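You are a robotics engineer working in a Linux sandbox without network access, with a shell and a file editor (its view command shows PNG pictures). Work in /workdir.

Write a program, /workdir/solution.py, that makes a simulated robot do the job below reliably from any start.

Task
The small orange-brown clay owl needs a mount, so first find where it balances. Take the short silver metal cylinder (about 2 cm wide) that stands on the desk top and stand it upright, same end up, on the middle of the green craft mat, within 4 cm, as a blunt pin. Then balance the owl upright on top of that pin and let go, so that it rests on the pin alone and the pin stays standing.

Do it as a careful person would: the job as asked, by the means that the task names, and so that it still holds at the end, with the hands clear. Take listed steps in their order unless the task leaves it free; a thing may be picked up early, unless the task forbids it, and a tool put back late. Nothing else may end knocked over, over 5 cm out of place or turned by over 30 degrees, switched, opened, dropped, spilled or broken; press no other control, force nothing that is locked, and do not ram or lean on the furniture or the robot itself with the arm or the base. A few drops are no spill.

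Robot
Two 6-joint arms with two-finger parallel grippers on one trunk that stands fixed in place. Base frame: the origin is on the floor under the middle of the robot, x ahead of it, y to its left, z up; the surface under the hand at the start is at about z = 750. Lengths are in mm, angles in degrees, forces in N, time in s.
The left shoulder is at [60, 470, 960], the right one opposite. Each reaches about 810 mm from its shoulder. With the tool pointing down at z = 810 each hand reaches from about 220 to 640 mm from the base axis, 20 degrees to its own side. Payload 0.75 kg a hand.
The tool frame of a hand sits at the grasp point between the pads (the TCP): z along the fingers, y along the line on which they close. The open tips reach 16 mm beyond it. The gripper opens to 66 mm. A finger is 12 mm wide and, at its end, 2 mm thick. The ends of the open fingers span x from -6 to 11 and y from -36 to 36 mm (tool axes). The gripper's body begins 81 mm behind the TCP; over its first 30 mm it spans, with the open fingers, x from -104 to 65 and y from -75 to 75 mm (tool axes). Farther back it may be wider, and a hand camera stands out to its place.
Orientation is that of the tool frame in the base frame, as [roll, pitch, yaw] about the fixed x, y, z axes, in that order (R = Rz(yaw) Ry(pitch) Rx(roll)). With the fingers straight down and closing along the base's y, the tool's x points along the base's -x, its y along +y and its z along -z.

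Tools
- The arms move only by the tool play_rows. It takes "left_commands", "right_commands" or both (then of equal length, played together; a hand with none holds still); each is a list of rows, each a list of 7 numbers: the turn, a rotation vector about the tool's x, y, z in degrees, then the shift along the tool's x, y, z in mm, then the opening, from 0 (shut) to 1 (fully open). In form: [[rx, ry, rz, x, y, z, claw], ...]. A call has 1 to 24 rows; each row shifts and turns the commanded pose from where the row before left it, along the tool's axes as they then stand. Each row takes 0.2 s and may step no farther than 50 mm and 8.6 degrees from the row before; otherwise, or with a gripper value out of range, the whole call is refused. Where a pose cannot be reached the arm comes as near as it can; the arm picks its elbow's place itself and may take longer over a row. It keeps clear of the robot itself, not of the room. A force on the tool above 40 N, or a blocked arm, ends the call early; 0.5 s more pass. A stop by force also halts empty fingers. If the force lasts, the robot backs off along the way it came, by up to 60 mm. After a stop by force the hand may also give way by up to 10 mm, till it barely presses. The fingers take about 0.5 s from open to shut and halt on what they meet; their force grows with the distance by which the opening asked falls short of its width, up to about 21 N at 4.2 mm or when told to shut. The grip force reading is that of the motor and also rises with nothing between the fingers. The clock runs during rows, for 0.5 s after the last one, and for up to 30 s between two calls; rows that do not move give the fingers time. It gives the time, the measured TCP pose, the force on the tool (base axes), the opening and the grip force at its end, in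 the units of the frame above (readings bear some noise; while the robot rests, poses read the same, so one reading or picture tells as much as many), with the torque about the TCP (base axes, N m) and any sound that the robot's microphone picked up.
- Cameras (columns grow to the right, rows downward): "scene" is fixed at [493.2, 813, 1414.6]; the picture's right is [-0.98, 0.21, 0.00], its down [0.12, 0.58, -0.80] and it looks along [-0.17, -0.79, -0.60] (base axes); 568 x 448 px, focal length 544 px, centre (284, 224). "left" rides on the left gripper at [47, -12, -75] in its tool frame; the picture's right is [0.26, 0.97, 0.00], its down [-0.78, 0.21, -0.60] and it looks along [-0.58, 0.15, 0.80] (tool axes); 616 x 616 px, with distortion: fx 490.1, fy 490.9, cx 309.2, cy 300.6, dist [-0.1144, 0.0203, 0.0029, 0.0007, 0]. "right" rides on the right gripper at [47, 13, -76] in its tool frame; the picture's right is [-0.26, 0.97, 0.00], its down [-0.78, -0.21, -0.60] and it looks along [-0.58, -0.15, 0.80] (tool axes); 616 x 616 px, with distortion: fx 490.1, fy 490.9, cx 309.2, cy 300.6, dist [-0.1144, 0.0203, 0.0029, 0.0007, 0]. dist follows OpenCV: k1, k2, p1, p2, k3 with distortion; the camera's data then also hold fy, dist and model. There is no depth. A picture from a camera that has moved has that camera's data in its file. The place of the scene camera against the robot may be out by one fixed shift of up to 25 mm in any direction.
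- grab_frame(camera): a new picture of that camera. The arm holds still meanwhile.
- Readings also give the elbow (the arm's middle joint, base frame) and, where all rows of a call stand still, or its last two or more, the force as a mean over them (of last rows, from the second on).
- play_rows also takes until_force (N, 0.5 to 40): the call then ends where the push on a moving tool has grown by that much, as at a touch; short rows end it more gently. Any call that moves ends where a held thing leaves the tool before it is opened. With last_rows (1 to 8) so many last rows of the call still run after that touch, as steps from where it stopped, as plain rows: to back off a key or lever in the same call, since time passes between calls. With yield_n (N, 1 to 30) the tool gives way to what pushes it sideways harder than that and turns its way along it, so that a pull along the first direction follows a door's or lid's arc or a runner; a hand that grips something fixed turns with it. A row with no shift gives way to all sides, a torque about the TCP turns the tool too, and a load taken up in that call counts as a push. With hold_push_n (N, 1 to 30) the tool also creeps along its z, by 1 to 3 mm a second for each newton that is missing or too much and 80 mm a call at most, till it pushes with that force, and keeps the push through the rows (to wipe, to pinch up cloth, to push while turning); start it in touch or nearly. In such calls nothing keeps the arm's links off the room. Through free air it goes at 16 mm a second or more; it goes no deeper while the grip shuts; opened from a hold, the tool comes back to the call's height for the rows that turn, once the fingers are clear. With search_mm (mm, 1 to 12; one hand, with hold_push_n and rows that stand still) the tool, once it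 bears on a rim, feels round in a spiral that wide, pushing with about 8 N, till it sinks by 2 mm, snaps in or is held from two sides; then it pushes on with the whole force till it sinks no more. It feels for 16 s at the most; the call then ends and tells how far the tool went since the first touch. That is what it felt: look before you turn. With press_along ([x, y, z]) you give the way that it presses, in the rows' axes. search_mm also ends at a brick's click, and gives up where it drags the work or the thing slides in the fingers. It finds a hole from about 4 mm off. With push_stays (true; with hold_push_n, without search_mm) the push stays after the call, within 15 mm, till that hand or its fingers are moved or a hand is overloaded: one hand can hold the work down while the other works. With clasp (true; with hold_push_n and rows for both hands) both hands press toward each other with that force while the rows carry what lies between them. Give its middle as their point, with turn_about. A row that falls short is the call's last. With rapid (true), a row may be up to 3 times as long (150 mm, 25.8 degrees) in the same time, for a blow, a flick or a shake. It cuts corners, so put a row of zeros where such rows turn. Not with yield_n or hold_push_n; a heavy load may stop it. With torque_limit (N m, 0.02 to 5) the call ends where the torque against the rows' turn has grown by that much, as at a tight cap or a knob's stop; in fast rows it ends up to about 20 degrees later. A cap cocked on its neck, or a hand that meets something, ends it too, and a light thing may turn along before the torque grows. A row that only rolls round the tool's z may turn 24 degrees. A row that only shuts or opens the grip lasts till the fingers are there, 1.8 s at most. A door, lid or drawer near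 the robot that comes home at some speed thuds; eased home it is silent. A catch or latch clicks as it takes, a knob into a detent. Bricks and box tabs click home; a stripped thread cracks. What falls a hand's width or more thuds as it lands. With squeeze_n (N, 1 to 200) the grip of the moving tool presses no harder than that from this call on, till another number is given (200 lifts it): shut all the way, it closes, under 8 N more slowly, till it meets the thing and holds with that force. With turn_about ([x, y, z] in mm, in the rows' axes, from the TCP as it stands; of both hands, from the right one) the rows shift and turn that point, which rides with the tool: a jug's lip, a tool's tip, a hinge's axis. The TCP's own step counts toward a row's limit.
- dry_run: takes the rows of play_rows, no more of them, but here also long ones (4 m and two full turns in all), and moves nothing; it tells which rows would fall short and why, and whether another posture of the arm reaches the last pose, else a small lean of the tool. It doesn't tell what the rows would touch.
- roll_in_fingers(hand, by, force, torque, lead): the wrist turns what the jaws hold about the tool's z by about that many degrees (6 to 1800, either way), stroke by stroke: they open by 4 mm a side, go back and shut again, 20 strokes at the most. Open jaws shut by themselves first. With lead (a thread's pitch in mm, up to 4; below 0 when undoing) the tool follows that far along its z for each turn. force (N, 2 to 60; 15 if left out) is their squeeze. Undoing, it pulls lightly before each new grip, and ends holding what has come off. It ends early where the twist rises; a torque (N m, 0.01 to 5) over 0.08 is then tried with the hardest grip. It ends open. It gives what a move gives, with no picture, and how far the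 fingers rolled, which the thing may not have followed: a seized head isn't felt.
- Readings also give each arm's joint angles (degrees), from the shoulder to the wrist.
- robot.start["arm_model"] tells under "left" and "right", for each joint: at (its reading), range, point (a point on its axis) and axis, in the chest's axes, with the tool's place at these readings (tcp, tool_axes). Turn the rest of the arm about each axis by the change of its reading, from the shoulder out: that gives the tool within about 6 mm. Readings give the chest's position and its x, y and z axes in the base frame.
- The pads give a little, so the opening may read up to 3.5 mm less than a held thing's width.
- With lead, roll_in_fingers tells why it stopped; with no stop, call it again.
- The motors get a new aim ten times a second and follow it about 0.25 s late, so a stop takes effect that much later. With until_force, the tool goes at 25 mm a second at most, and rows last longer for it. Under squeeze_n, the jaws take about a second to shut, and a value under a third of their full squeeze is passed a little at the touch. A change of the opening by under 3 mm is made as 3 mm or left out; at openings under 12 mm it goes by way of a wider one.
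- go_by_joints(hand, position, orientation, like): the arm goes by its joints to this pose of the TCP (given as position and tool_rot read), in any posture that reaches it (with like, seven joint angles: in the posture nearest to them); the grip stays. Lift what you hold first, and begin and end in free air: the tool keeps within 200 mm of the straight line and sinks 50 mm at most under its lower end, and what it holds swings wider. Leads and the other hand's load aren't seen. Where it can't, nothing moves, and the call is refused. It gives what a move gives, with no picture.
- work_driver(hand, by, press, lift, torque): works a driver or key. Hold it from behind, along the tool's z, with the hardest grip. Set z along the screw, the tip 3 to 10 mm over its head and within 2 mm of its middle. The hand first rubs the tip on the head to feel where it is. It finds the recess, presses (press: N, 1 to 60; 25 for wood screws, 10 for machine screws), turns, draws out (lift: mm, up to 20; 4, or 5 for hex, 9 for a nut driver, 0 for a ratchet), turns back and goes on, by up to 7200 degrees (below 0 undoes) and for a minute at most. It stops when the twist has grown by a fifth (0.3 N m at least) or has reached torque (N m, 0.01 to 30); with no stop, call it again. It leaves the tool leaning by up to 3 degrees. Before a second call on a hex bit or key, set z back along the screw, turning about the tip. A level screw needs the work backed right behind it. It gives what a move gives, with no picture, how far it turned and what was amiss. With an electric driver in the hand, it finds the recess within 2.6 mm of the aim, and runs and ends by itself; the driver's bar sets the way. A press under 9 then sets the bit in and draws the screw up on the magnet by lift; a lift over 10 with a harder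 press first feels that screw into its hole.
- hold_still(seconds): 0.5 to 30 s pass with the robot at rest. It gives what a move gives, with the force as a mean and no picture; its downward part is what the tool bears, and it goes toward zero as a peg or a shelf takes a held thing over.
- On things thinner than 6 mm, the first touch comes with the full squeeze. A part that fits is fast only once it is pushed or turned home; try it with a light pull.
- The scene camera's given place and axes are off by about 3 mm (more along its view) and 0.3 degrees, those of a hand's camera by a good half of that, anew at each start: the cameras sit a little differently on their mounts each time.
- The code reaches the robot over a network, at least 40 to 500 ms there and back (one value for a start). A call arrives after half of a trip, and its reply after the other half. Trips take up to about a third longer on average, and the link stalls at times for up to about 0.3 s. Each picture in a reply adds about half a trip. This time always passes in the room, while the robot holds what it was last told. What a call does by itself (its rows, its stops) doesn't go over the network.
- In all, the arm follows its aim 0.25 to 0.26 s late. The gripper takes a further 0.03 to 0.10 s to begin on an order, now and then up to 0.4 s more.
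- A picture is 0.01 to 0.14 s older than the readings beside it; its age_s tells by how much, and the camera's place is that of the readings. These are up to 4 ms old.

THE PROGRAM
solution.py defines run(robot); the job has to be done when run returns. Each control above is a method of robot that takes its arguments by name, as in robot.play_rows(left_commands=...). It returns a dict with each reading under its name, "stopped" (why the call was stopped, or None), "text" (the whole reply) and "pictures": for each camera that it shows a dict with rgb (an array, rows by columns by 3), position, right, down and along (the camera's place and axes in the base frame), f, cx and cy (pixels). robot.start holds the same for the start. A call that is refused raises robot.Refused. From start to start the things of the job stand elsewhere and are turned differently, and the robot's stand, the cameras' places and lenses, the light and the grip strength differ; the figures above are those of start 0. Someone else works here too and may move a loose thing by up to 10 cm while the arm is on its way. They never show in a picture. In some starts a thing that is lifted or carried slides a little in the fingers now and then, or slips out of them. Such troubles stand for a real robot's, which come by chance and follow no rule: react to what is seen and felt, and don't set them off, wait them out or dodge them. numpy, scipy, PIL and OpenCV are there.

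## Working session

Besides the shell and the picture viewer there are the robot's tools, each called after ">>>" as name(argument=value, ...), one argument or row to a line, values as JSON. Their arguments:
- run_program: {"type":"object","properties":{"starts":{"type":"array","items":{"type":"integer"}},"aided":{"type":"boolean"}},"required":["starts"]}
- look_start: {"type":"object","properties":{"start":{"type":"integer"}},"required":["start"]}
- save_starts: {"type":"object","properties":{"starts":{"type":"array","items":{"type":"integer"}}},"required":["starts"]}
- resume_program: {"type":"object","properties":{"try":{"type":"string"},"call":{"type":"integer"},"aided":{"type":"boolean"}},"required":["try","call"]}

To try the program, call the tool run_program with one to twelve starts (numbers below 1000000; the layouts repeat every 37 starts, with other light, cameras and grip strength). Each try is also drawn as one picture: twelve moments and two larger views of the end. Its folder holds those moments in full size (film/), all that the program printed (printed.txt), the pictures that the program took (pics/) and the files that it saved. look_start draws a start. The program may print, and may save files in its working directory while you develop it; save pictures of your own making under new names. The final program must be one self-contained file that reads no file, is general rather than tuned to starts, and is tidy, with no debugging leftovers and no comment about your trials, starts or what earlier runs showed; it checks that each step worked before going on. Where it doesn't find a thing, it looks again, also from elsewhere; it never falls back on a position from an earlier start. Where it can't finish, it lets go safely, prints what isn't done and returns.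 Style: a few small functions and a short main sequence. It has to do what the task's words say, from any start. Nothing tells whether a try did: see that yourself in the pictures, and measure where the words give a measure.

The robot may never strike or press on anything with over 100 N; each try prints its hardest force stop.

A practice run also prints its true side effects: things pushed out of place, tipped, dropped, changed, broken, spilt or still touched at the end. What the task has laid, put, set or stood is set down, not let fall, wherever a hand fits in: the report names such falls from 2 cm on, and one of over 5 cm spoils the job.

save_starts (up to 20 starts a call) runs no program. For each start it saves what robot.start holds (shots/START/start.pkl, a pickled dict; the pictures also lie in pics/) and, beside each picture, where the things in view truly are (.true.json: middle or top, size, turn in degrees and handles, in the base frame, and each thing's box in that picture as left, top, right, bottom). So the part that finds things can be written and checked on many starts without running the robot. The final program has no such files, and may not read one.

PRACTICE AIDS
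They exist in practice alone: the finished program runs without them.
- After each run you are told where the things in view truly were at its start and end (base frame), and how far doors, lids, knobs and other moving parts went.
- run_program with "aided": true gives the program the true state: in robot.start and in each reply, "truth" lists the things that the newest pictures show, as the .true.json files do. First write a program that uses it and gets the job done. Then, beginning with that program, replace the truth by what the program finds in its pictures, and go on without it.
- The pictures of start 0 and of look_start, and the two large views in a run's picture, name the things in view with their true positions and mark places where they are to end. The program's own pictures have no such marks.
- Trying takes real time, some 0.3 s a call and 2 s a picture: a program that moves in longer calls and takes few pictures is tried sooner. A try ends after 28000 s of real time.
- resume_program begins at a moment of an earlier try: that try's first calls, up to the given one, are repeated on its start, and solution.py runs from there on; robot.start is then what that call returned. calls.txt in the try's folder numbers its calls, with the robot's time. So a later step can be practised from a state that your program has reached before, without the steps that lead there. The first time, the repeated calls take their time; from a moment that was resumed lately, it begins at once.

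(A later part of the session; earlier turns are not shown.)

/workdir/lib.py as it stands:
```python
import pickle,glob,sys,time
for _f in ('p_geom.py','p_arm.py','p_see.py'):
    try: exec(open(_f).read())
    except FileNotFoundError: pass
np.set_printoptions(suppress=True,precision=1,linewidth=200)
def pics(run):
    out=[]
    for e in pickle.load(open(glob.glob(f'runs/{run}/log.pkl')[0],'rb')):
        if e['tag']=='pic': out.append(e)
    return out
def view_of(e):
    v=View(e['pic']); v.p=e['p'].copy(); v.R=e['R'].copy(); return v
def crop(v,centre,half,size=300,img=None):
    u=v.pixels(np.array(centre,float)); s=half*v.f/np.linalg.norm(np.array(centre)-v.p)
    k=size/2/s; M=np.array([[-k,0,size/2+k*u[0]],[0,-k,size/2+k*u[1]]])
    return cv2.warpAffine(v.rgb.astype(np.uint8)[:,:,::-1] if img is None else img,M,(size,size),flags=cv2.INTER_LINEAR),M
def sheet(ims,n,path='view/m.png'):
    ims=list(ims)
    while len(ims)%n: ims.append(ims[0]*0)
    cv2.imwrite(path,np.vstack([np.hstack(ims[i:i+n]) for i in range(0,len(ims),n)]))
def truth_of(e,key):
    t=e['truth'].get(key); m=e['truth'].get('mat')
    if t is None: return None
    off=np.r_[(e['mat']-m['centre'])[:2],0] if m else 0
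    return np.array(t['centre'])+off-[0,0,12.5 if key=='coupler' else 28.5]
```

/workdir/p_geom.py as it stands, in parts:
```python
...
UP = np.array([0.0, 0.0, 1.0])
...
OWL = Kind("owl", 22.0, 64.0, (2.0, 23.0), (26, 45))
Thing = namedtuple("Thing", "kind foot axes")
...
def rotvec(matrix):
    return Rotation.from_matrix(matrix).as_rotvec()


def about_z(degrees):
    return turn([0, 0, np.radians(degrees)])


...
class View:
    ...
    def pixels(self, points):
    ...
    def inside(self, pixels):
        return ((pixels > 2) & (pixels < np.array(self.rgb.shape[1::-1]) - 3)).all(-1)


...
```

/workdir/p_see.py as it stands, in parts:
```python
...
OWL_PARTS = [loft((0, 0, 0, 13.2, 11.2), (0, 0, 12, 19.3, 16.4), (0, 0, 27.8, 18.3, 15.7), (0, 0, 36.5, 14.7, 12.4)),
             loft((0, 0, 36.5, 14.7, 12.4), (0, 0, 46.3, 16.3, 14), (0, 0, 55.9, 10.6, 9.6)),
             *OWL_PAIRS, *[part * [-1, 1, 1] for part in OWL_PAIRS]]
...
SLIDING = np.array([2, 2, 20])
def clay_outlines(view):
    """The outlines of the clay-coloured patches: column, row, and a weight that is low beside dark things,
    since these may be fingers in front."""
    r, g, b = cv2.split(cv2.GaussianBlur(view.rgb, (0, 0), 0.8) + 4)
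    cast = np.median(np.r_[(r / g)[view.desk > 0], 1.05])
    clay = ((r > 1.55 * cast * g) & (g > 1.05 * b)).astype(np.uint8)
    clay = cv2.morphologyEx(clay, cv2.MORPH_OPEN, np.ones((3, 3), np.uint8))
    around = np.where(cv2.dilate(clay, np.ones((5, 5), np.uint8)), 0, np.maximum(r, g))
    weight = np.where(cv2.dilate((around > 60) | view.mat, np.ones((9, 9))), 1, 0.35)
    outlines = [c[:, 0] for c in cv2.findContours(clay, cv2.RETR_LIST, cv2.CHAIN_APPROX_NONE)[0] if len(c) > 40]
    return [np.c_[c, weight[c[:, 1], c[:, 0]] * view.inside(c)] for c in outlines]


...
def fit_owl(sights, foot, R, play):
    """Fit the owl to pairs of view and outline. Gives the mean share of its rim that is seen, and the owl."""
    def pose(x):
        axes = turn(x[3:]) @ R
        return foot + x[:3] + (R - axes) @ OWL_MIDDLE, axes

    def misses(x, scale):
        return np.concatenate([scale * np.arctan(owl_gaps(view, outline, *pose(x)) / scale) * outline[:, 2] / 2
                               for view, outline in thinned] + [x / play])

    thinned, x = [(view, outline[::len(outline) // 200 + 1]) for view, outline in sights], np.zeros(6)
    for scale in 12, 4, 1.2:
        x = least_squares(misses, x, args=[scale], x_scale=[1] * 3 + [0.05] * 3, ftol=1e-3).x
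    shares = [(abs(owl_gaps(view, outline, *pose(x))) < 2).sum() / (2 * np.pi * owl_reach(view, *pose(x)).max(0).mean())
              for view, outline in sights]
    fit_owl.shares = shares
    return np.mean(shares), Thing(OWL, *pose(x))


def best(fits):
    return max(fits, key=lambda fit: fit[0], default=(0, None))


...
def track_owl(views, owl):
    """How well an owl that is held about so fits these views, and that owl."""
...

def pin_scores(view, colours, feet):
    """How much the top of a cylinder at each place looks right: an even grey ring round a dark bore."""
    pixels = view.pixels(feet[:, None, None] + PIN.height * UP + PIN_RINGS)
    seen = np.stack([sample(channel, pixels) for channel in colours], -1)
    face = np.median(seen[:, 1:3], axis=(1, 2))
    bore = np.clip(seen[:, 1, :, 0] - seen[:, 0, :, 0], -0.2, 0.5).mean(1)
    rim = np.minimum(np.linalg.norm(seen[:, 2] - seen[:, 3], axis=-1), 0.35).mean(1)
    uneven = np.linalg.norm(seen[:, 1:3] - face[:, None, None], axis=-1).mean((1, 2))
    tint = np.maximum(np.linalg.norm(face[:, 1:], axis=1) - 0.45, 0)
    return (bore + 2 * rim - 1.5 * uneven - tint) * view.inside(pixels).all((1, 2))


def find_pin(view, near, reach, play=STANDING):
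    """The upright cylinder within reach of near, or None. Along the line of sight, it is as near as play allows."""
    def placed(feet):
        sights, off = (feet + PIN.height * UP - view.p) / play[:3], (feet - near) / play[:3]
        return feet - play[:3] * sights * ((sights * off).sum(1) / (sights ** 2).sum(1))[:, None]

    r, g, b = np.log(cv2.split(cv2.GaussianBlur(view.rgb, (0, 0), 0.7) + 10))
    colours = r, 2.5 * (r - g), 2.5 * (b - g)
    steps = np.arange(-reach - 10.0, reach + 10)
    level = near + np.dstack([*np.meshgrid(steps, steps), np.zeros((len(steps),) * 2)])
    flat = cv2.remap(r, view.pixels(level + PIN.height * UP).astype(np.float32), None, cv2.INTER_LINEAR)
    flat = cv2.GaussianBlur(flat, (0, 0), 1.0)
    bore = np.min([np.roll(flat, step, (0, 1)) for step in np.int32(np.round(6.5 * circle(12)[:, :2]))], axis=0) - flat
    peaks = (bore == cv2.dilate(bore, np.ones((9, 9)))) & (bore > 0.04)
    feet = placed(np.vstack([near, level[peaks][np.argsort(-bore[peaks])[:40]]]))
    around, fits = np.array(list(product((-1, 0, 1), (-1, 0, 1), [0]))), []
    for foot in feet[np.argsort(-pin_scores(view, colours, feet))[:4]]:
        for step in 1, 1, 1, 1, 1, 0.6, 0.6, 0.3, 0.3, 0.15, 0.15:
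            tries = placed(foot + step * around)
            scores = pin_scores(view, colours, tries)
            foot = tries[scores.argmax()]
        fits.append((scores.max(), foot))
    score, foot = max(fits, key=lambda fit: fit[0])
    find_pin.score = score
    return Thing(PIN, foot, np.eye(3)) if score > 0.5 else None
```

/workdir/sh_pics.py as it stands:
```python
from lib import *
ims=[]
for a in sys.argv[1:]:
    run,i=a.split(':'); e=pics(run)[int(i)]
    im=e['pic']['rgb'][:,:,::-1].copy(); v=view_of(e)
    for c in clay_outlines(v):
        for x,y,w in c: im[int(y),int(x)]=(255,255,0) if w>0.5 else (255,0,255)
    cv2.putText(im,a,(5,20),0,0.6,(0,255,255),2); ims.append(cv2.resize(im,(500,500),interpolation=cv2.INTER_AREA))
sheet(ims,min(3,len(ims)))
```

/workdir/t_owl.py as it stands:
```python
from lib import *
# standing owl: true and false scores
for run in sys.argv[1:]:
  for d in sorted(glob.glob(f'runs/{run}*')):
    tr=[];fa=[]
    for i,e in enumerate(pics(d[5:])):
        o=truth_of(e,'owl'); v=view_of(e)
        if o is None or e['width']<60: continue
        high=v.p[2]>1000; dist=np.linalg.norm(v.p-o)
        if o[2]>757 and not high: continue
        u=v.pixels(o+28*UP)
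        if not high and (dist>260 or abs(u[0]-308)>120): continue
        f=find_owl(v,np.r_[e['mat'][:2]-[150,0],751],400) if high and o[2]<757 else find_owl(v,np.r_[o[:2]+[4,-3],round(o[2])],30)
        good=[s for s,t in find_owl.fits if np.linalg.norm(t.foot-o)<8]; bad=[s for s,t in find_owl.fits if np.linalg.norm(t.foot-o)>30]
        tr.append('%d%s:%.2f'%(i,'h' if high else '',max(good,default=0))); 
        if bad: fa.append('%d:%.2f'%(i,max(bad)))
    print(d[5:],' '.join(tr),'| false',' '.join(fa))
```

View /workdir/view/m.png

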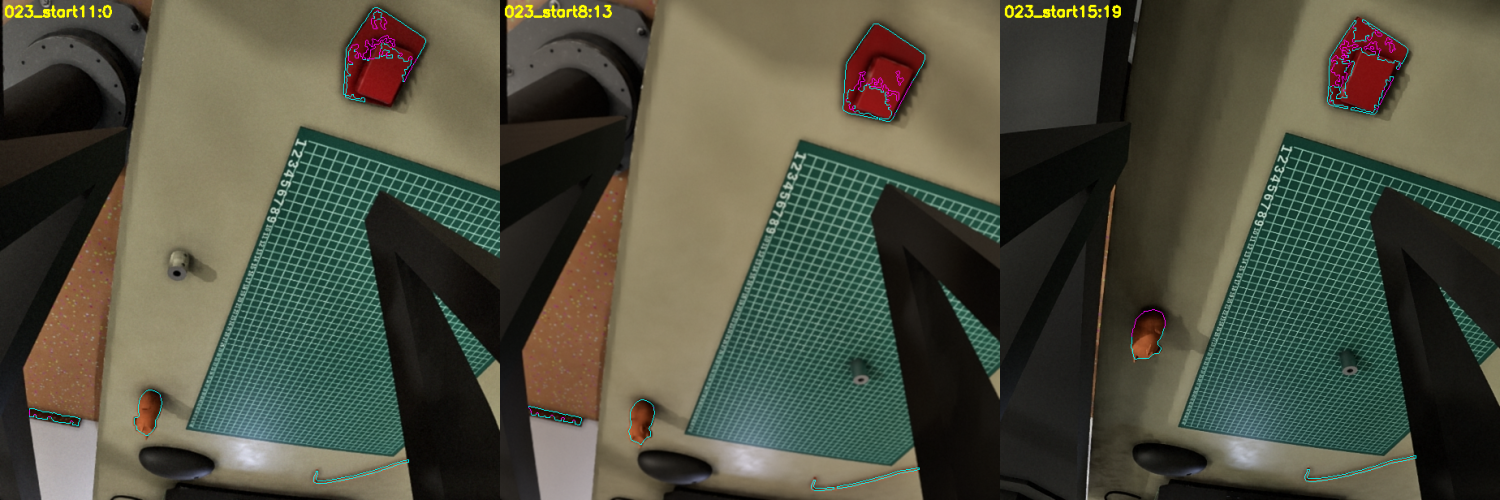

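```bash
cd /workdir && cat > t_col.py <<'E'
from lib import *
np.set_printoptions(precision=2)
seen=set()
for d in sorted(glob.glob('runs/0[0-2]*_start*'))[::-1]:
    st=d.split('_')[1]
    if st in seen: continue
    try: P=pics(d[5:])
    except Exception: continue
    if len(P)<2 or 'mat' not in P[0] or 'truth' not in P[0]: continue
    seen.add(st)
    for e in P[:2]:
        v=view_of(e); o=truth_of(e,'owl')
        if o is None: continue
        im=cv2.GaussianBlur(v.rgb,(0,0),0.8)+4
        def col(pts):
            u=v.pixels(pts); u=u[v.inside(u)].astype(int); c=im[u[:,1],u[:,0]]; return c
        c=col(o+np.random.uniform([-6,-6,10],[6,6,50],(200,3))); m=col(e['mat']+[-146,318,5]+np.random.uniform([-20,-20,0],[20,20,5],(200,3)))
        dk=np.median(im[v.desk>0],0)
        print(d[5:],e['h'][0],'desk r/g %.2f g/b %.2f'%(dk[0]/dk[1],dk[1]/dk[2]),'owl r/g',np.percentile(c[:,0]/c[:,1],[5,50,95]),'g/b',np.percentile(c[:,1]/c[:,2],[5,50]),'mount',len(m) and (np.percentile(m[:,0]/m[:,1],[5,50]),np.percentile(m[:,1]/m[:,2],[50,95])))
e=pics('023_start13')[34]; im=cv2.GaussianBlur(e['pic']['rgb'].astype(float),(0,0),0.8)+4
print([im[y,x] for x,y in ((150,240),(100,270),(190,290),(210,420),(205,260),(300,450))])
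E
python3 t_col.py
```

```text
023_start8 l desk r/g 1.10 g/b 1.29 owl r/g [1.89 2.01 2.13] g/b [1.72 1.81] mount (array([3.02, 5.17]), array([1.07, 1.16]))
023_start8 r desk r/g 1.09 g/b 1.27 owl r/g [1.86 2.01 2.13] g/b [1.55 1.68] mount (array([3.32, 3.89]), array([1.05, 1.11]))
023_start4 l desk r/g 1.08 g/b 1.18 owl r/g [1.9  2.01 2.18] g/b [1.59 1.67] mount (array([2.95, 6.18]), array([0.92, 1.02]))
023_start4 r desk r/g 1.05 g/b 1.20 owl r/g [1.87 2.03 2.26] g/b [1.47 1.61] mount (array([3.55, 4.13]), array([0.97, 1.04]))
023_start17 l desk r/g 1.02 g/b 1.26 owl r/g [1.95 2.47 2.85] g/b [1.28 1.98] mount (array([4.19, 6.  ]), array([0.97, 1.07]))
023_start17 r desk r/g 0.96 g/b 1.08 owl r/g [1.8  1.93 2.02] g/b [1.39 1.45] mount (array([3.34, 3.93]), array([0.98, 1.04]))
023_start15 l desk r/g 1.06 g/b 1.23 owl r/g [1.84 2.12 2.27] g/b [1.74 2.08] mount (array([4.37, 5.93]), array([1.04, 1.11]))
023_start15 r desk r/g 1.05 g/b 1.24 owl r/g [1.9  2.16 2.36] g/b [1.64 1.78] mount (array([2.8 , 3.64]), array([1.05, 1.1 ]))
023_start13 l desk r/g 1.03 g/b 1.22 owl r/g [1.77 1.9  2.44] g/b [1.63 1.74] mount (array([4.52, 5.87]), array([0.96, 1.06]))
023_start13 r desk r/g 1.09 g/b 1.26 owl r/g [2.1  2.28 2.36] g/b [1.73 1.89] mount (array([3.78, 4.27]), array([1.05, 1.15]))
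023_start11 l desk r/g 1.06 g/b 1.28 owl r/g [1.86 1.98 2.2 ] g/b [1.72 1.82] mount (array([4.23, 5.73]), array([1.04, 1.15]))
023_start11 r desk r/g 1.21 g/b 1.36 owl r/g [2.19 2.47 2.78] g/b [1.8  1.94] mount (array([3.36, 4.32]), array([1.18, 1.27]))
016_start1 l desk r/g 1.08 g/b 1.25 owl r/g [2.   2.06 2.32] g/b [1.71 1.82] mount (array([3.89, 6.62]), array([0.98, 1.08]))
016_start1 r desk r/g 1.06 g/b 1.22 owl r/g [1.95 2.14 2.35] g/b [1.58 1.71] mount (array([3.5 , 4.18]), array([1.04, 1.15]))
012_start7 l desk r/g 1.10 g/b 1.21 owl r/g [1.85 1.91 1.96] g/b [1.68 1.75] mount (array([4.63, 5.85]), array([0.97, 1.05]))
012_start7 r desk r/g 1.02 g/b 1.24 owl r/g [1.8  2.06 2.26] g/b [1.49 1.64] mount (array([3.29, 3.97]), array([1.02, 1.11]))
012_start3 l desk r/g 1.07 g/b 1.30 owl r/g [1.9  2.09 2.5 ] g/b [1.68 1.9 ] mount (array([3.18, 5.96]), array([1.03, 1.13]))
012_start3 r desk r/g 1.04 g/b 1.14 owl r/g [1.87 2.07 2.18] g/b [1.48 1.61] mount (array([2.69, 3.7 ]), array([1.03, 1.1 ]))
012_start12 l desk r/g 1.09 g/b 1.21 owl r/g [1.93 1.99 2.08] g/b [1.66 1.73] mount (array([3.5, 6. ]), array([1.  , 1.11]))
012_start12 r desk r/g 1.11 g/b 1.28 owl r/g [2.06 2.33 2.85] g/b [1.61 1.84] mount (array([3.84, 4.65]), array([1.06, 1.16]))
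010_start0 l desk r/g 1.08 g/b 1.34 owl r/g [1.88 2.   2.21] g/b [1.81 1.9 ] mount (array([3.95, 6.22]), array([1.06, 1.19]))
010_start0 r desk r/g 1.08 g/b 1.29 owl r/g [1.95 2.04 2.18] g/b [1.54 1.77] mount (array([3.44, 4.11]), array([1.09, 1.18]))
[array([24.15, 13.53,  9.76]), array([18.9 , 12.66,  9.05]), array([6.74, 5.45, 5.41]), array([26.96, 10.47,  6.79]), array([19.21,  8.62,  6.63]), array([52.65, 22.8 , 11.37])]
```

```bash
cd /workdir && python3 - <<'E'
s=open('p_see.py').read()
s=s.replace('''    r, g, b = cv2.split(cv2.GaussianBlur(view.rgb, (0, 0), 0.8) + 4)
    cast = np.median(np.r_[(r / g)[view.desk > 0], 1.05])
    clay = ((r > 1.55 * cast * g) & (g > 1.05 * b)).astype(np.uint8)
''','''    r, g, b = cv2.split(cv2.GaussianBlur(view.rgb, (0, 0), 0.8) + 4)
    desk_red, desk_yellow = (np.median(np.r_[ratio[view.desk > 0], 1.05]) for ratio in (r / g, g / b))
    clay = ((r > 1.55 * desk_red * g) & (g > max(desk_yellow, 1.1) * b)).astype(np.uint8)
''')
open('p_see.py','w').write(s)
E
python3 t_owl.py 023 013_start1
cat > t_held.py <<'E'
from lib import *
def true_owl(e):
    t=e['truth']['owl']; return Thing(OWL,truth_of(e,'owl'),about_z(t['yaw']+YAW))
YAW=0
for run in sys.argv[1:]:
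  for d in sorted(glob.glob(f'runs/{run}*')):
    P=pics(d[5:]); out=[]; out2=[]; first=True
    for i,e in enumerate(P):
        if 'owl' not in e['truth'] or not 26<e['width']<45: continue
        v=view_of(e); o=true_owl(e)
        s,t=max((track_owl([v],o._replace(foot=o.foot+[1,1,2],axes=o.axes@about_z(k))) for k in (0,90,180,270)),key=lambda f:f[0]) if first else track_owl([v],o._replace(foot=o.foot+[1,1,2],axes=o.axes@about_z(K)))
        if first: K=round(np.degrees(rotvec(o.axes.T@t.axes)[2])/90)*90; first=False
        out.append('%.2f'%s)
        if P[i-1]['h']!=e['h'] and P[i-1]['width']>60 and P[i-1]['p'][2]<950:
            side=view_of(P[i-1]); o=o._replace(axes=o.axes@about_z(K))
            s,t=track_owl([side,v],o); sh=fit_owl.shares; txt='%.2f(%.2f)'%(s,sh[0])
            if not out2:
                pl=v.p.copy(); w=[]
                for c in product((0,-1,1),(0,-1,1),[0]):
                    v.p=pl+10*np.array(c); w.append(track_owl([side,v],o._replace(foot=o.foot+10*np.array(c)))[0])
                txt+=' wrong %.2f'%max(w[1:])
            out2.append(txt)
    print(d[5:],K,'front',' '.join(out),'\n    both',' '.join(out2))
E
python3 t_held.py 023 013_start1
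```

```text
023_start11 0h:0.84 1h:0.89 4h:0.84 5h:0.89 19h:0.81 20h:0.89 21:0.94 22:0.99 23:0.98 45h:0.86 46h:0.80 | false 0:0.17 4:0.18 19:0.19
023_start13 0h:0.83 1h:0.86 4:0.84 5h:0.86 6h:0.83 22h:0.86 23h:0.82 24:0.91 25:0.92 26:0.77 35h:0.85 36h:0.85 37:0.91 38:0.94 39:0.94 41h:0.87 42h:0.85 43:0.93 44:0.94 45:0.93 70h:0.84 71h:0.84 | false 0:0.16 5:0.15 22:0.17 35:0.15 41:0.16
023_start15 0h:0.76 1h:0.84 4:0.77 5h:0.75 6h:0.85 19h:0.75 20h:0.86 21:0.84 22:0.97 23:0.88 28h:0.87 29h:0.87 30:0.95 31:0.95 32:0.87 54h:0.88 55h:0.84 | false 0:0.15 5:0.15 19:0.15 28:0.15
023_start17 0h:0.50 1h:0.86 4h:0.53 5h:0.89 9h:0.55 10h:0.88 14h:0.57 15h:0.87 19h:0.62 20h:0.88 24h:0.58 25h:0.90 29h:0.53 30h:0.87 48h:0.52 49h:0.88 50:0.89 51:0.90 52:0.86 80h:0.88 81h:0.83 | false 0:0.16 4:0.15 14:0.17 19:0.15 24:0.16 29:0.15 48:0.16
023_start4 0h:0.84 1h:0.89 16h:0.84 17h:0.90 18:0.92 19:0.95 20:0.96 44h:0.84 45h:0.77 | false 0:0.15 16:0.15
023_start8 0h:0.78 1h:0.90 13h:0.80 14h:0.91 15:0.93 16:0.93 17:0.96 41h:0.84 42h:0.79 | false 0:0.14 13:0.12
013_start1 0h:0.84 1h:0.91 12h:0.85 13h:0.89 14:0.88 15:0.94 16:0.90 43h:0.87 44h:0.77 | false 0:0.17 12:0.17
023_start11 0 front 1.07 0.97 1.00 0.92 1.04 1.01 0.98 0.94 0.89 0.91 0.91 0.84 0.86 0.85 
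    both 0.79(0.73) wrong 0.65 0.79(0.71) 0.84(0.80) 0.64(0.49) 0.68(0.50) 0.63(0.44)
023_start13 -180 front 0.85 0.88 0.84 0.82 0.83 0.85 0.71 0.72 0.72 0.82 0.81 0.80 0.76 0.79 0.85 0.84 0.90 0.84 0.83 0.82 0.86 0.86 
    both 0.67(0.57) wrong 0.56 0.70(0.58) 0.71(0.63) 0.64(0.41) 0.63(0.39) 0.64(0.43) 0.64(0.43) 0.62(0.41) 0.65(0.41) 0.65(0.44)
023_start15 0 front 0.58 0.54 0.68 0.86 0.78 0.75 0.86 0.80 0.82 0.88 0.86 0.85 0.80 0.77 0.84 0.88 0.91 0.87 
    both 0.68(0.56) wrong 0.54 0.66(0.56) 0.72(0.61) 0.69(0.57) 0.68(0.48) 0.69(0.53)
023_start17 -180 front 0.27 0.41 0.62 0.68 0.70 0.72 0.81 0.74 0.70 0.77 0.79 0.81 0.83 0.76 0.83 0.81 0.79 0.85 0.83 0.84 
    both 0.64(0.61) wrong 0.56 0.65(0.65) 0.73(0.67) 0.66(0.59) 0.68(0.58) 0.65(0.57)
023_start4 0 front 0.92 0.99 1.00 0.93 0.93 0.92 0.94 0.95 0.93 0.92 0.94 0.92 0.90 0.90 0.96 
    both 0.81(0.72) wrong 0.67 0.82(0.76) 0.80(0.71) 0.82(0.77) 0.68(0.55) 0.69(0.53) 0.72(0.56)
023_start8 180 front 0.85 0.80 0.86 0.81 0.84 0.74 0.90 1.00 0.94 0.96 0.94 0.90 0.87 0.84 0.65 
    both 0.79(0.63) wrong 0.65 0.79(0.61) 0.77(0.60) 0.70(0.52) 0.69(0.51) 0.67(0.50) 0.62(0.51)
013_start1 0 front 0.85 0.91 1.00 0.91 0.98 0.94 0.86 0.87 0.89 0.72 0.81 0.83 0.89 0.86 0.85 0.90 0.83 
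    both 0.69(0.65) wrong 0.61 0.72(0.63) 0.72(0.61) 0.61(0.35) 0.63(0.38) 0.60(0.35) 0.61(0.36) 0.56(0.36)
```

```bash
cd /workdir && python3 - <<'E'
s=open('p_see.py').read()
s=s.replace('''    desk_red, desk_yellow = (np.median(np.r_[ratio[view.desk > 0], 1.05]) for ratio in (r / g, g / b))
    clay = ((r > 1.55 * desk_red * g) & (g > max(desk_yellow, 1.1) * b)).astype(np.uint8)
''','''    cast = np.median(np.r_[(r / g)[view.desk > 0], 1.05])
    clay = ((r > 1.55 * cast * g) & (g - b > 0.08 * (r - b))).astype(np.uint8)
''')
s=s.replace("return np.mean(shares), Thing","return min(shares), Thing").replace("Gives the mean share of its rim that is seen","Gives the least share of its rim that a view shows")
open('p_see.py','w').write(s)
E
python3 t_owl.py 023; python3 t_held.py 023_start15 023_start17 023_start13 013_start1;  python3 sh_pics.py 023_start17:0 023_start17:53 023_start17:54
```

```text
023_start11 0h:0.84 1h:0.89 4h:0.84 5h:0.89 19h:0.81 20h:0.89 21:0.96 22:1.00 23:0.99 45h:0.86 46h:0.80 | false 0:0.15 4:0.18 19:0.18
023_start13 0h:0.87 1h:0.89 4:0.88 5h:0.86 6h:0.89 22h:0.88 23h:0.86 24:0.93 25:0.94 26:0.85 35h:0.85 36h:0.87 37:0.91 38:0.94 39:0.94 41h:0.87 42h:0.85 43:0.93 44:0.94 45:0.93 70h:0.84 71h:0.84 | false 0:0.16 5:0.15 22:0.16 35:0.18 41:0.15
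023_start15 0h:0.89 1h:0.88 4:0.79 5h:0.85 6h:0.88 19h:0.83 20h:0.89 21:0.86 22:0.94 23:0.85 28h:0.87 29h:0.87 30:0.94 31:0.94 32:0.88 54h:0.88 55h:0.84 | false 0:0.15 5:0.15 19:0.15 28:0.16
023_start17 0h:0.67 1h:0.90 4h:0.68 5h:0.90 9h:0.67 10h:0.87 14h:0.71 15h:0.87 19h:0.70 20h:0.87 24h:0.70 25h:0.88 29h:0.71 30h:0.88 48h:0.72 49h:0.88 50:0.86 51:0.90 52:0.89 80h:0.88 81h:0.83 | false 0:0.18 4:0.15 14:0.16 19:0.15 24:0.16 29:0.15 48:0.16
023_start4 0h:0.84 1h:0.89 16h:0.85 17h:0.90 18:0.93 19:0.95 20:0.97 44h:0.84 45h:0.77 | false 0:0.15 16:0.15
023_start8 0h:0.78 1h:0.90 13h:0.80 14h:0.91 15:0.93 16:0.93 17:0.98 41h:0.84 42h:0.79 | false 0:0.13 13:0.12
023_start15 0 front 0.78 0.80 0.80 0.84 0.88 0.85 0.86 0.81 0.79 0.88 0.86 0.89 0.96 0.91 0.97 0.89 0.89 0.88 
    both 0.54(0.54) wrong 0.45 0.58(0.58) 0.61(0.61) 0.54(0.54) 0.48(0.48) 0.55(0.55)
023_start17 -180 front 0.31 0.36 0.67 0.76 0.76 0.82 0.82 0.76 0.74 0.84 0.81 0.84 0.83 0.78 0.76 0.77 0.77 0.78 0.84 0.83 
    both 0.61(0.61) wrong 0.51 0.67(0.67) 0.67(0.67) 0.68(0.68) 0.67(0.67) 0.58(0.58)
023_start13 0 front 0.85 0.82 0.92 0.89 0.85 0.85 0.62 0.68 0.77 0.89 0.88 0.89 0.86 0.88 0.92 0.97 1.00 0.95 0.97 0.91 0.97 0.95 
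    both 0.67(0.66) wrong 0.51 0.74(0.74) 0.71(0.71) 0.42(0.42) 0.40(0.40) 0.42(0.42) 0.43(0.43) 0.43(0.43) 0.43(0.42) 0.44(0.44)
013_start1 0 front 1.00 0.95 1.00 0.90 1.01 0.95 0.90 0.91 0.93 0.91 0.92 0.92 1.01 0.99 0.94 1.03 0.94 
    both 0.66(0.66) wrong 0.58 0.62(0.62) 0.62(0.62) 0.35(0.35) 0.37(0.37) 0.35(0.35) 0.36(0.36) 0.36(0.36)
```

View /workdir/view/m.png

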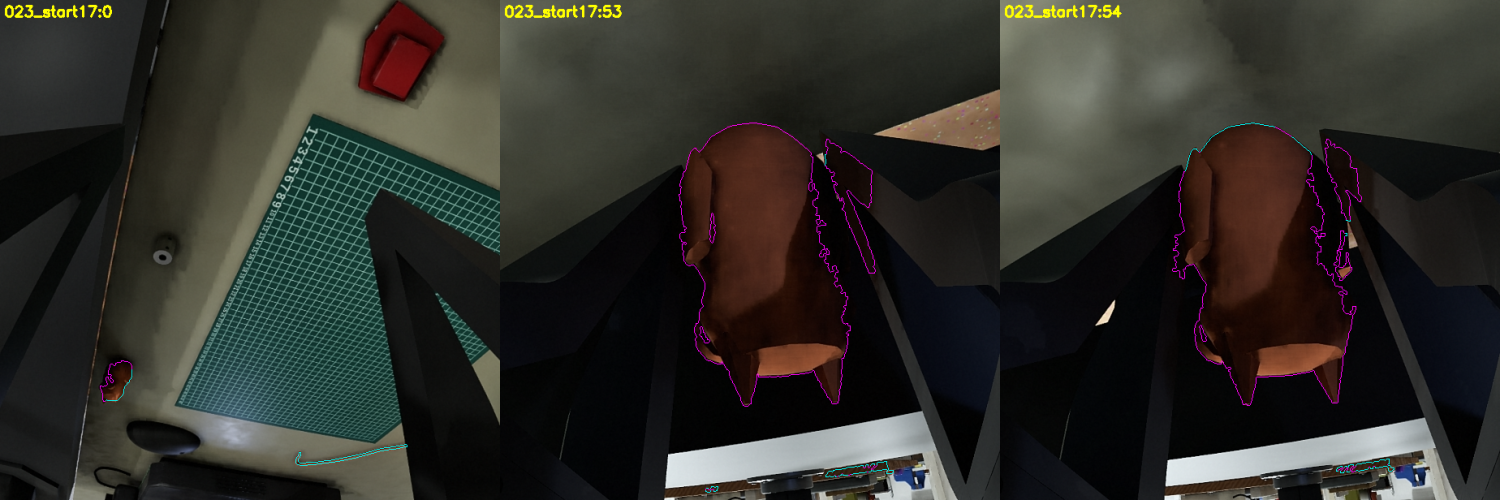

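```bash
cd /workdir && grep -A2 -E '^look 5[2-5] ' runs/023_start17/say.txt | cut -c1-170; cat > t_ov.py <<'E'
from lib import *
ims=[]
for a in sys.argv[1:]:
    run,i=a.split(':'); e=pics(run)[int(i)]; v=view_of(e); t=e['truth']['owl']; o=Thing(OWL,truth_of(e,'owl'),about_z(t['yaw']))
    fits=[track_owl([v],o._replace(axes=o.axes@about_z(k))) for k in (0,90,180,270)]
    print(a,[round(f[0],2) for f in fits]); s,f=best(fits); print(f.foot-o.foot, np.degrees(rotvec(f.axes@o.axes.T)))
    im=(255*(v.rgb[:,:,::-1]/255)**0.5).astype(np.uint8).copy()
    for c in clay_outlines(v):
        for x,y,w in c: im[int(y),int(x)]=(255,255,0) if w>0.5 else (255,0,255)
    for part in OWL_PARTS: cv2.polylines(im,[cv2.convexHull(np.int32(v.pixels(f.foot+part@f.axes.T)))],True,(0,255,0),1)
    ims.append(im)
sheet(ims,len(ims))
E
python3 t_ov.py 023_start17:53 023_start17:54
```

```text
look 52 r NOGRID [-0.7 -0.  -0.  -2.1 -0.2 -5. ] [-4.   8.8 -0.4] {'coupler': ([489.0, 21.0, 764.0], 0), 'owl': ([213.0, -145.0, 778.0], 0)}
  find owl 0.94 ('err', array([5.9, 0.1, 0.1]))
   266.9 r go [ 205.9 -157.3  772.6] err [ 1.1 -0.3 -0.1] F [2.8, 2.5, 6.3] w 66.0
--
look 53 r NOGRID [-0.7 -0.  -0.  -2.1 -0.2 -5. ] [-4.   8.8 -0.4] {'coupler': ([489.0, 21.0, 764.0], 0), 'owl': ([205.0, -149.0, 798.0], 1)}
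  held owl w 35.9 slid [-2.5 -2.6 -1.6] foot z 15.5 lean 2 ('err', array([ 3.9,  1.1, -2. ]), 1)
   273.1 r go [ 236.  -158.2  793.1] err [-0.8 -0.3 -0.5] F [-9.7, -10.3, 3.5] w 35.9
look 54 r NOGRID [-0.7 -0.  -0.  -2.1 -0.2 -5. ] [-4.   8.8 -0.4] {'coupler': ([489.0, 21.0, 764.0], 0), 'owl': ([241.0, -148.0, 799.0], 1)}
  held owl w 35.9 slid [-2.2 -1.5 -1.7] foot z 16.4 lean 3 ('err', array([ 2.6,  0.8, -2.1]), 1)
   275.8 r go [ 271.  -158.2  793.2] err [-0.2 -0.   0.4] F [-12.0, -10.1, 2.1] w 35.9
look 55 r grid [-0.4  0.   0.  -2.  -0.2 -4.7] [-4.8  7.9  1.8] {'coupler': ([489.0, 21.0, 764.0], 0), 'owl': ([276.0, -147.0, 800.0], 1)}
  held owl w 35.9 slid [-2.9 -1.4 -1.7] foot z 19.5 lean 1 ('err', array([ 1.7, -0.2, -0.1]), 1)
   278.9 r go [ 285.9 -147.1  793.2] err [ 1.2  0.3 -0.5] F [-9.4, -8.6, 4.6] w 35.9
023_start17:53 [np.float64(0.84), np.float64(0.66), np.float64(0.62), np.float64(0.61)]
[ 5.3  0.7 -2.2] [-1.5 -5.8  5.1]
023_start17:54 [np.float64(0.37), np.float64(0.73), np.float64(0.37), np.float64(0.74)]
[ 7.8  3.  -0.8] [  12.5   -8.  -117. ]
```

View /workdir/view/m.png

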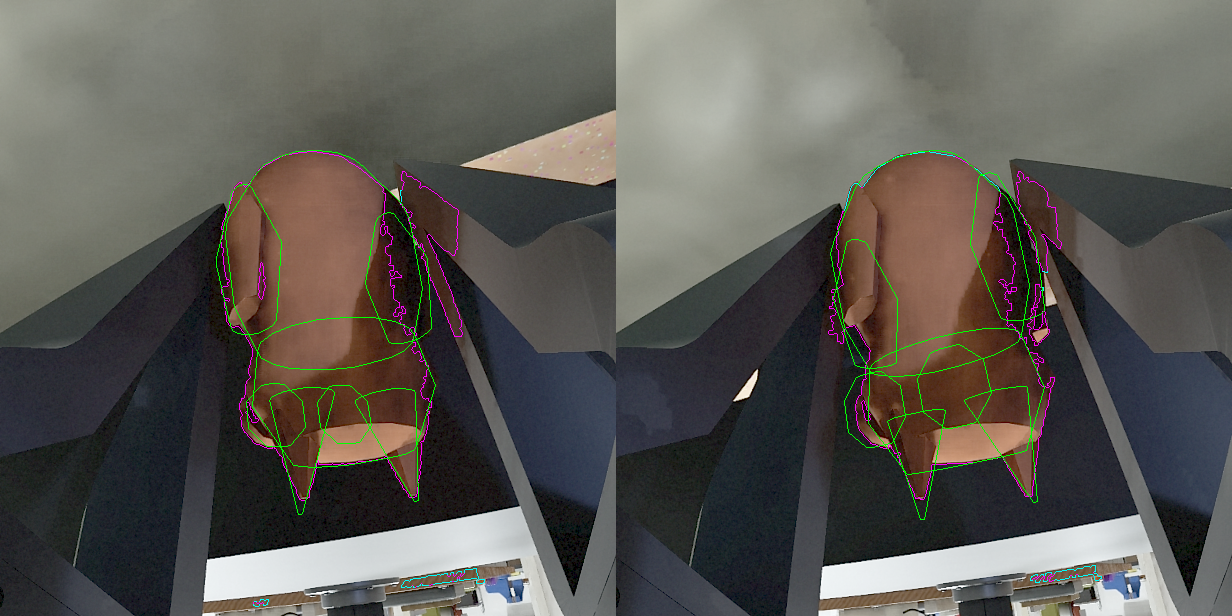

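```bash
cd /workdir && python3 - <<'E'
s=open('p_see.py').read()
s=s.replace("r, g, b = np.log(cv2.split(cv2.GaussianBlur(view.rgb, (0, 0), 0.7) + 10))","blur = max(0.7, BL * view.f / np.linalg.norm(near - view.p))\n    r, g, b = np.log(cv2.split(cv2.GaussianBlur(view.rgb, (0, 0), blur) + OFF))")
s=s.replace("    find_pin.score = score\n","    find_pin.score = score; find_pin.fits = fits\n").replace("def pin_scores","BL, OFF = 0, 10\ndef pin_scores")
open('p_see.py','w').write(s)
E
cat > t_pin2.py <<'E'
from lib import *
cases=[]
for d in sorted(glob.glob('runs/023*')+glob.glob('runs/013_start1')+glob.glob('runs/012*')):
    for i,e in enumerate(pics(d[5:])):
        c=truth_of(e,'coupler')
        if c is None or 26<e['width']<45: continue
        o=truth_of(e,'owl')
        if o is not None and np.linalg.norm((o-c)[:2])<45: continue
        v=view_of(e); held=e['width']<26; high=v.p[2]>1000; z=752 if c[2]>751 else 750
        u=v.pixels(c+25*UP)
        if not high and (np.linalg.norm(v.p-c)>270 or abs(u[0]-308)>130 or not v.inside(u)): continue
        if high and i>8 and i%3: continue
        cases.append((d[5:]+':%d'%i,v,c,held,high,z,e['mat']))
print(len(cases))
for BL,OFF in (0,10),(0,5),(0.25,5),(0.25,2),(0.4,3):
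    tr=[];fa=[]
    for n,v,c,held,high,z,m in cases:
        f=find_pin(v,c+[1,1,3],40,SLIDING) if held else find_pin(v,np.r_[m[:2]-[150,0],751],400) if high else find_pin(v,np.r_[c[:2]+[4,-3],z],20)
        tr.append((max([s for s,p in find_pin.fits if np.linalg.norm(p-c)<7],default=0),n))
        fa.append((max([s for s,p in find_pin.fits if np.linalg.norm(p-c)>20],default=0),n))
    print(BL,OFF,'true',' '.join('%.2f %s'%t for t in sorted(tr)[:6]),'\n      false',' '.join('%.2f %s'%t for t in sorted(fa)[::-1][:4]))
E
python3 t_pin2.py
```

```text
183
0 10 true -0.24 023_start13:44 0.00 023_start13:45 0.20 023_start17:23 0.40 023_start17:13 0.45 023_start17:18 0.46 023_start17:28 
      false 0.41 023_start15:16 0.40 023_start4:6 0.37 013_start1:9 0.37 013_start1:10
0 5 true -0.24 023_start13:44 0.00 023_start13:45 0.20 023_start17:23 0.40 023_start17:13 0.45 023_start17:18 0.46 023_start17:28 
      false 0.41 023_start15:16 0.40 023_start4:6 0.37 013_start1:9 0.37 013_start1:10
0.25 5 true -0.24 023_start13:44 0.00 023_start13:45 0.20 023_start17:23 0.40 023_start17:13 0.45 023_start17:18 0.46 023_start17:28 
      false 0.41 023_start15:16 0.40 023_start4:6 0.37 013_start1:9 0.37 013_start1:10
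0.25 2 true -0.24 023_start13:44 0.00 023_start13:45 0.20 023_start17:23 0.40 023_start17:13 0.45 023_start17:18 0.46 023_start17:28 
      false 0.41 023_start15:16 0.40 023_start4:6 0.37 013_start1:9 0.37 013_start1:10
0.4 3 true -0.24 023_start13:44 0.00 023_start13:45 0.20 023_start17:23 0.40 023_start17:13 0.45 023_start17:18 0.46 023_start17:28 
      false 0.41 023_start15:16 0.40 023_start4:6 0.37 013_start1:9 0.37 013_start1:10
```

```bash
cd /workdir && sed -i 's/^    tr=\[\];fa=\[\]/    tr=[];fa=[]; import lib; lib.BL=BL; lib.OFF=OFF/; s/for BL,OFF in (0,10),/for BL,OFF in /; s/        if high and i>8 and i%3: continue/        if high and i>8 and i%3 or (d[5:],i) in (("023_start13",44),("023_start13",45)): continue/' t_pin2.py && python3 t_pin2.py; python3 sh_pics.py 023_start17:23 023_start15:16 023_start4:6
```

```text
181
0 5 true 0.00 023_start17:12 0.00 023_start17:13 0.00 023_start17:18 0.00 023_start17:23 0.00 023_start17:27 0.00 023_start17:33 
      false 0.44 023_start15:16 0.42 023_start13:7 0.40 023_start17:12 0.38 023_start4:10
0.25 5 true 0.00 023_start17:12 0.00 023_start17:13 0.00 023_start17:23 0.00 023_start17:27 0.00 023_start17:33 0.00 023_start17:8 
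      false 0.42 023_start13:7 0.41 023_start15:16 0.40 023_start17:12 0.37 023_start17:13
0.25 2 true 0.00 023_start17:12 0.00 023_start17:13 0.00 023_start17:18 0.00 023_start17:23 0.00 023_start17:27 0.00 023_start17:28 
      false 0.44 023_start17:12 0.40 023_start13:7 0.38 023_start17:18 0.38 023_start15:16
0.4 3 true 0.00 023_start17:12 0.00 023_start17:13 0.00 023_start17:18 0.00 023_start17:23 0.00 023_start17:33 0.00 023_start17:8 
      false 0.43 023_start13:7 0.43 023_start17:12 0.38 023_start17:13 0.38 023_start15:16
```

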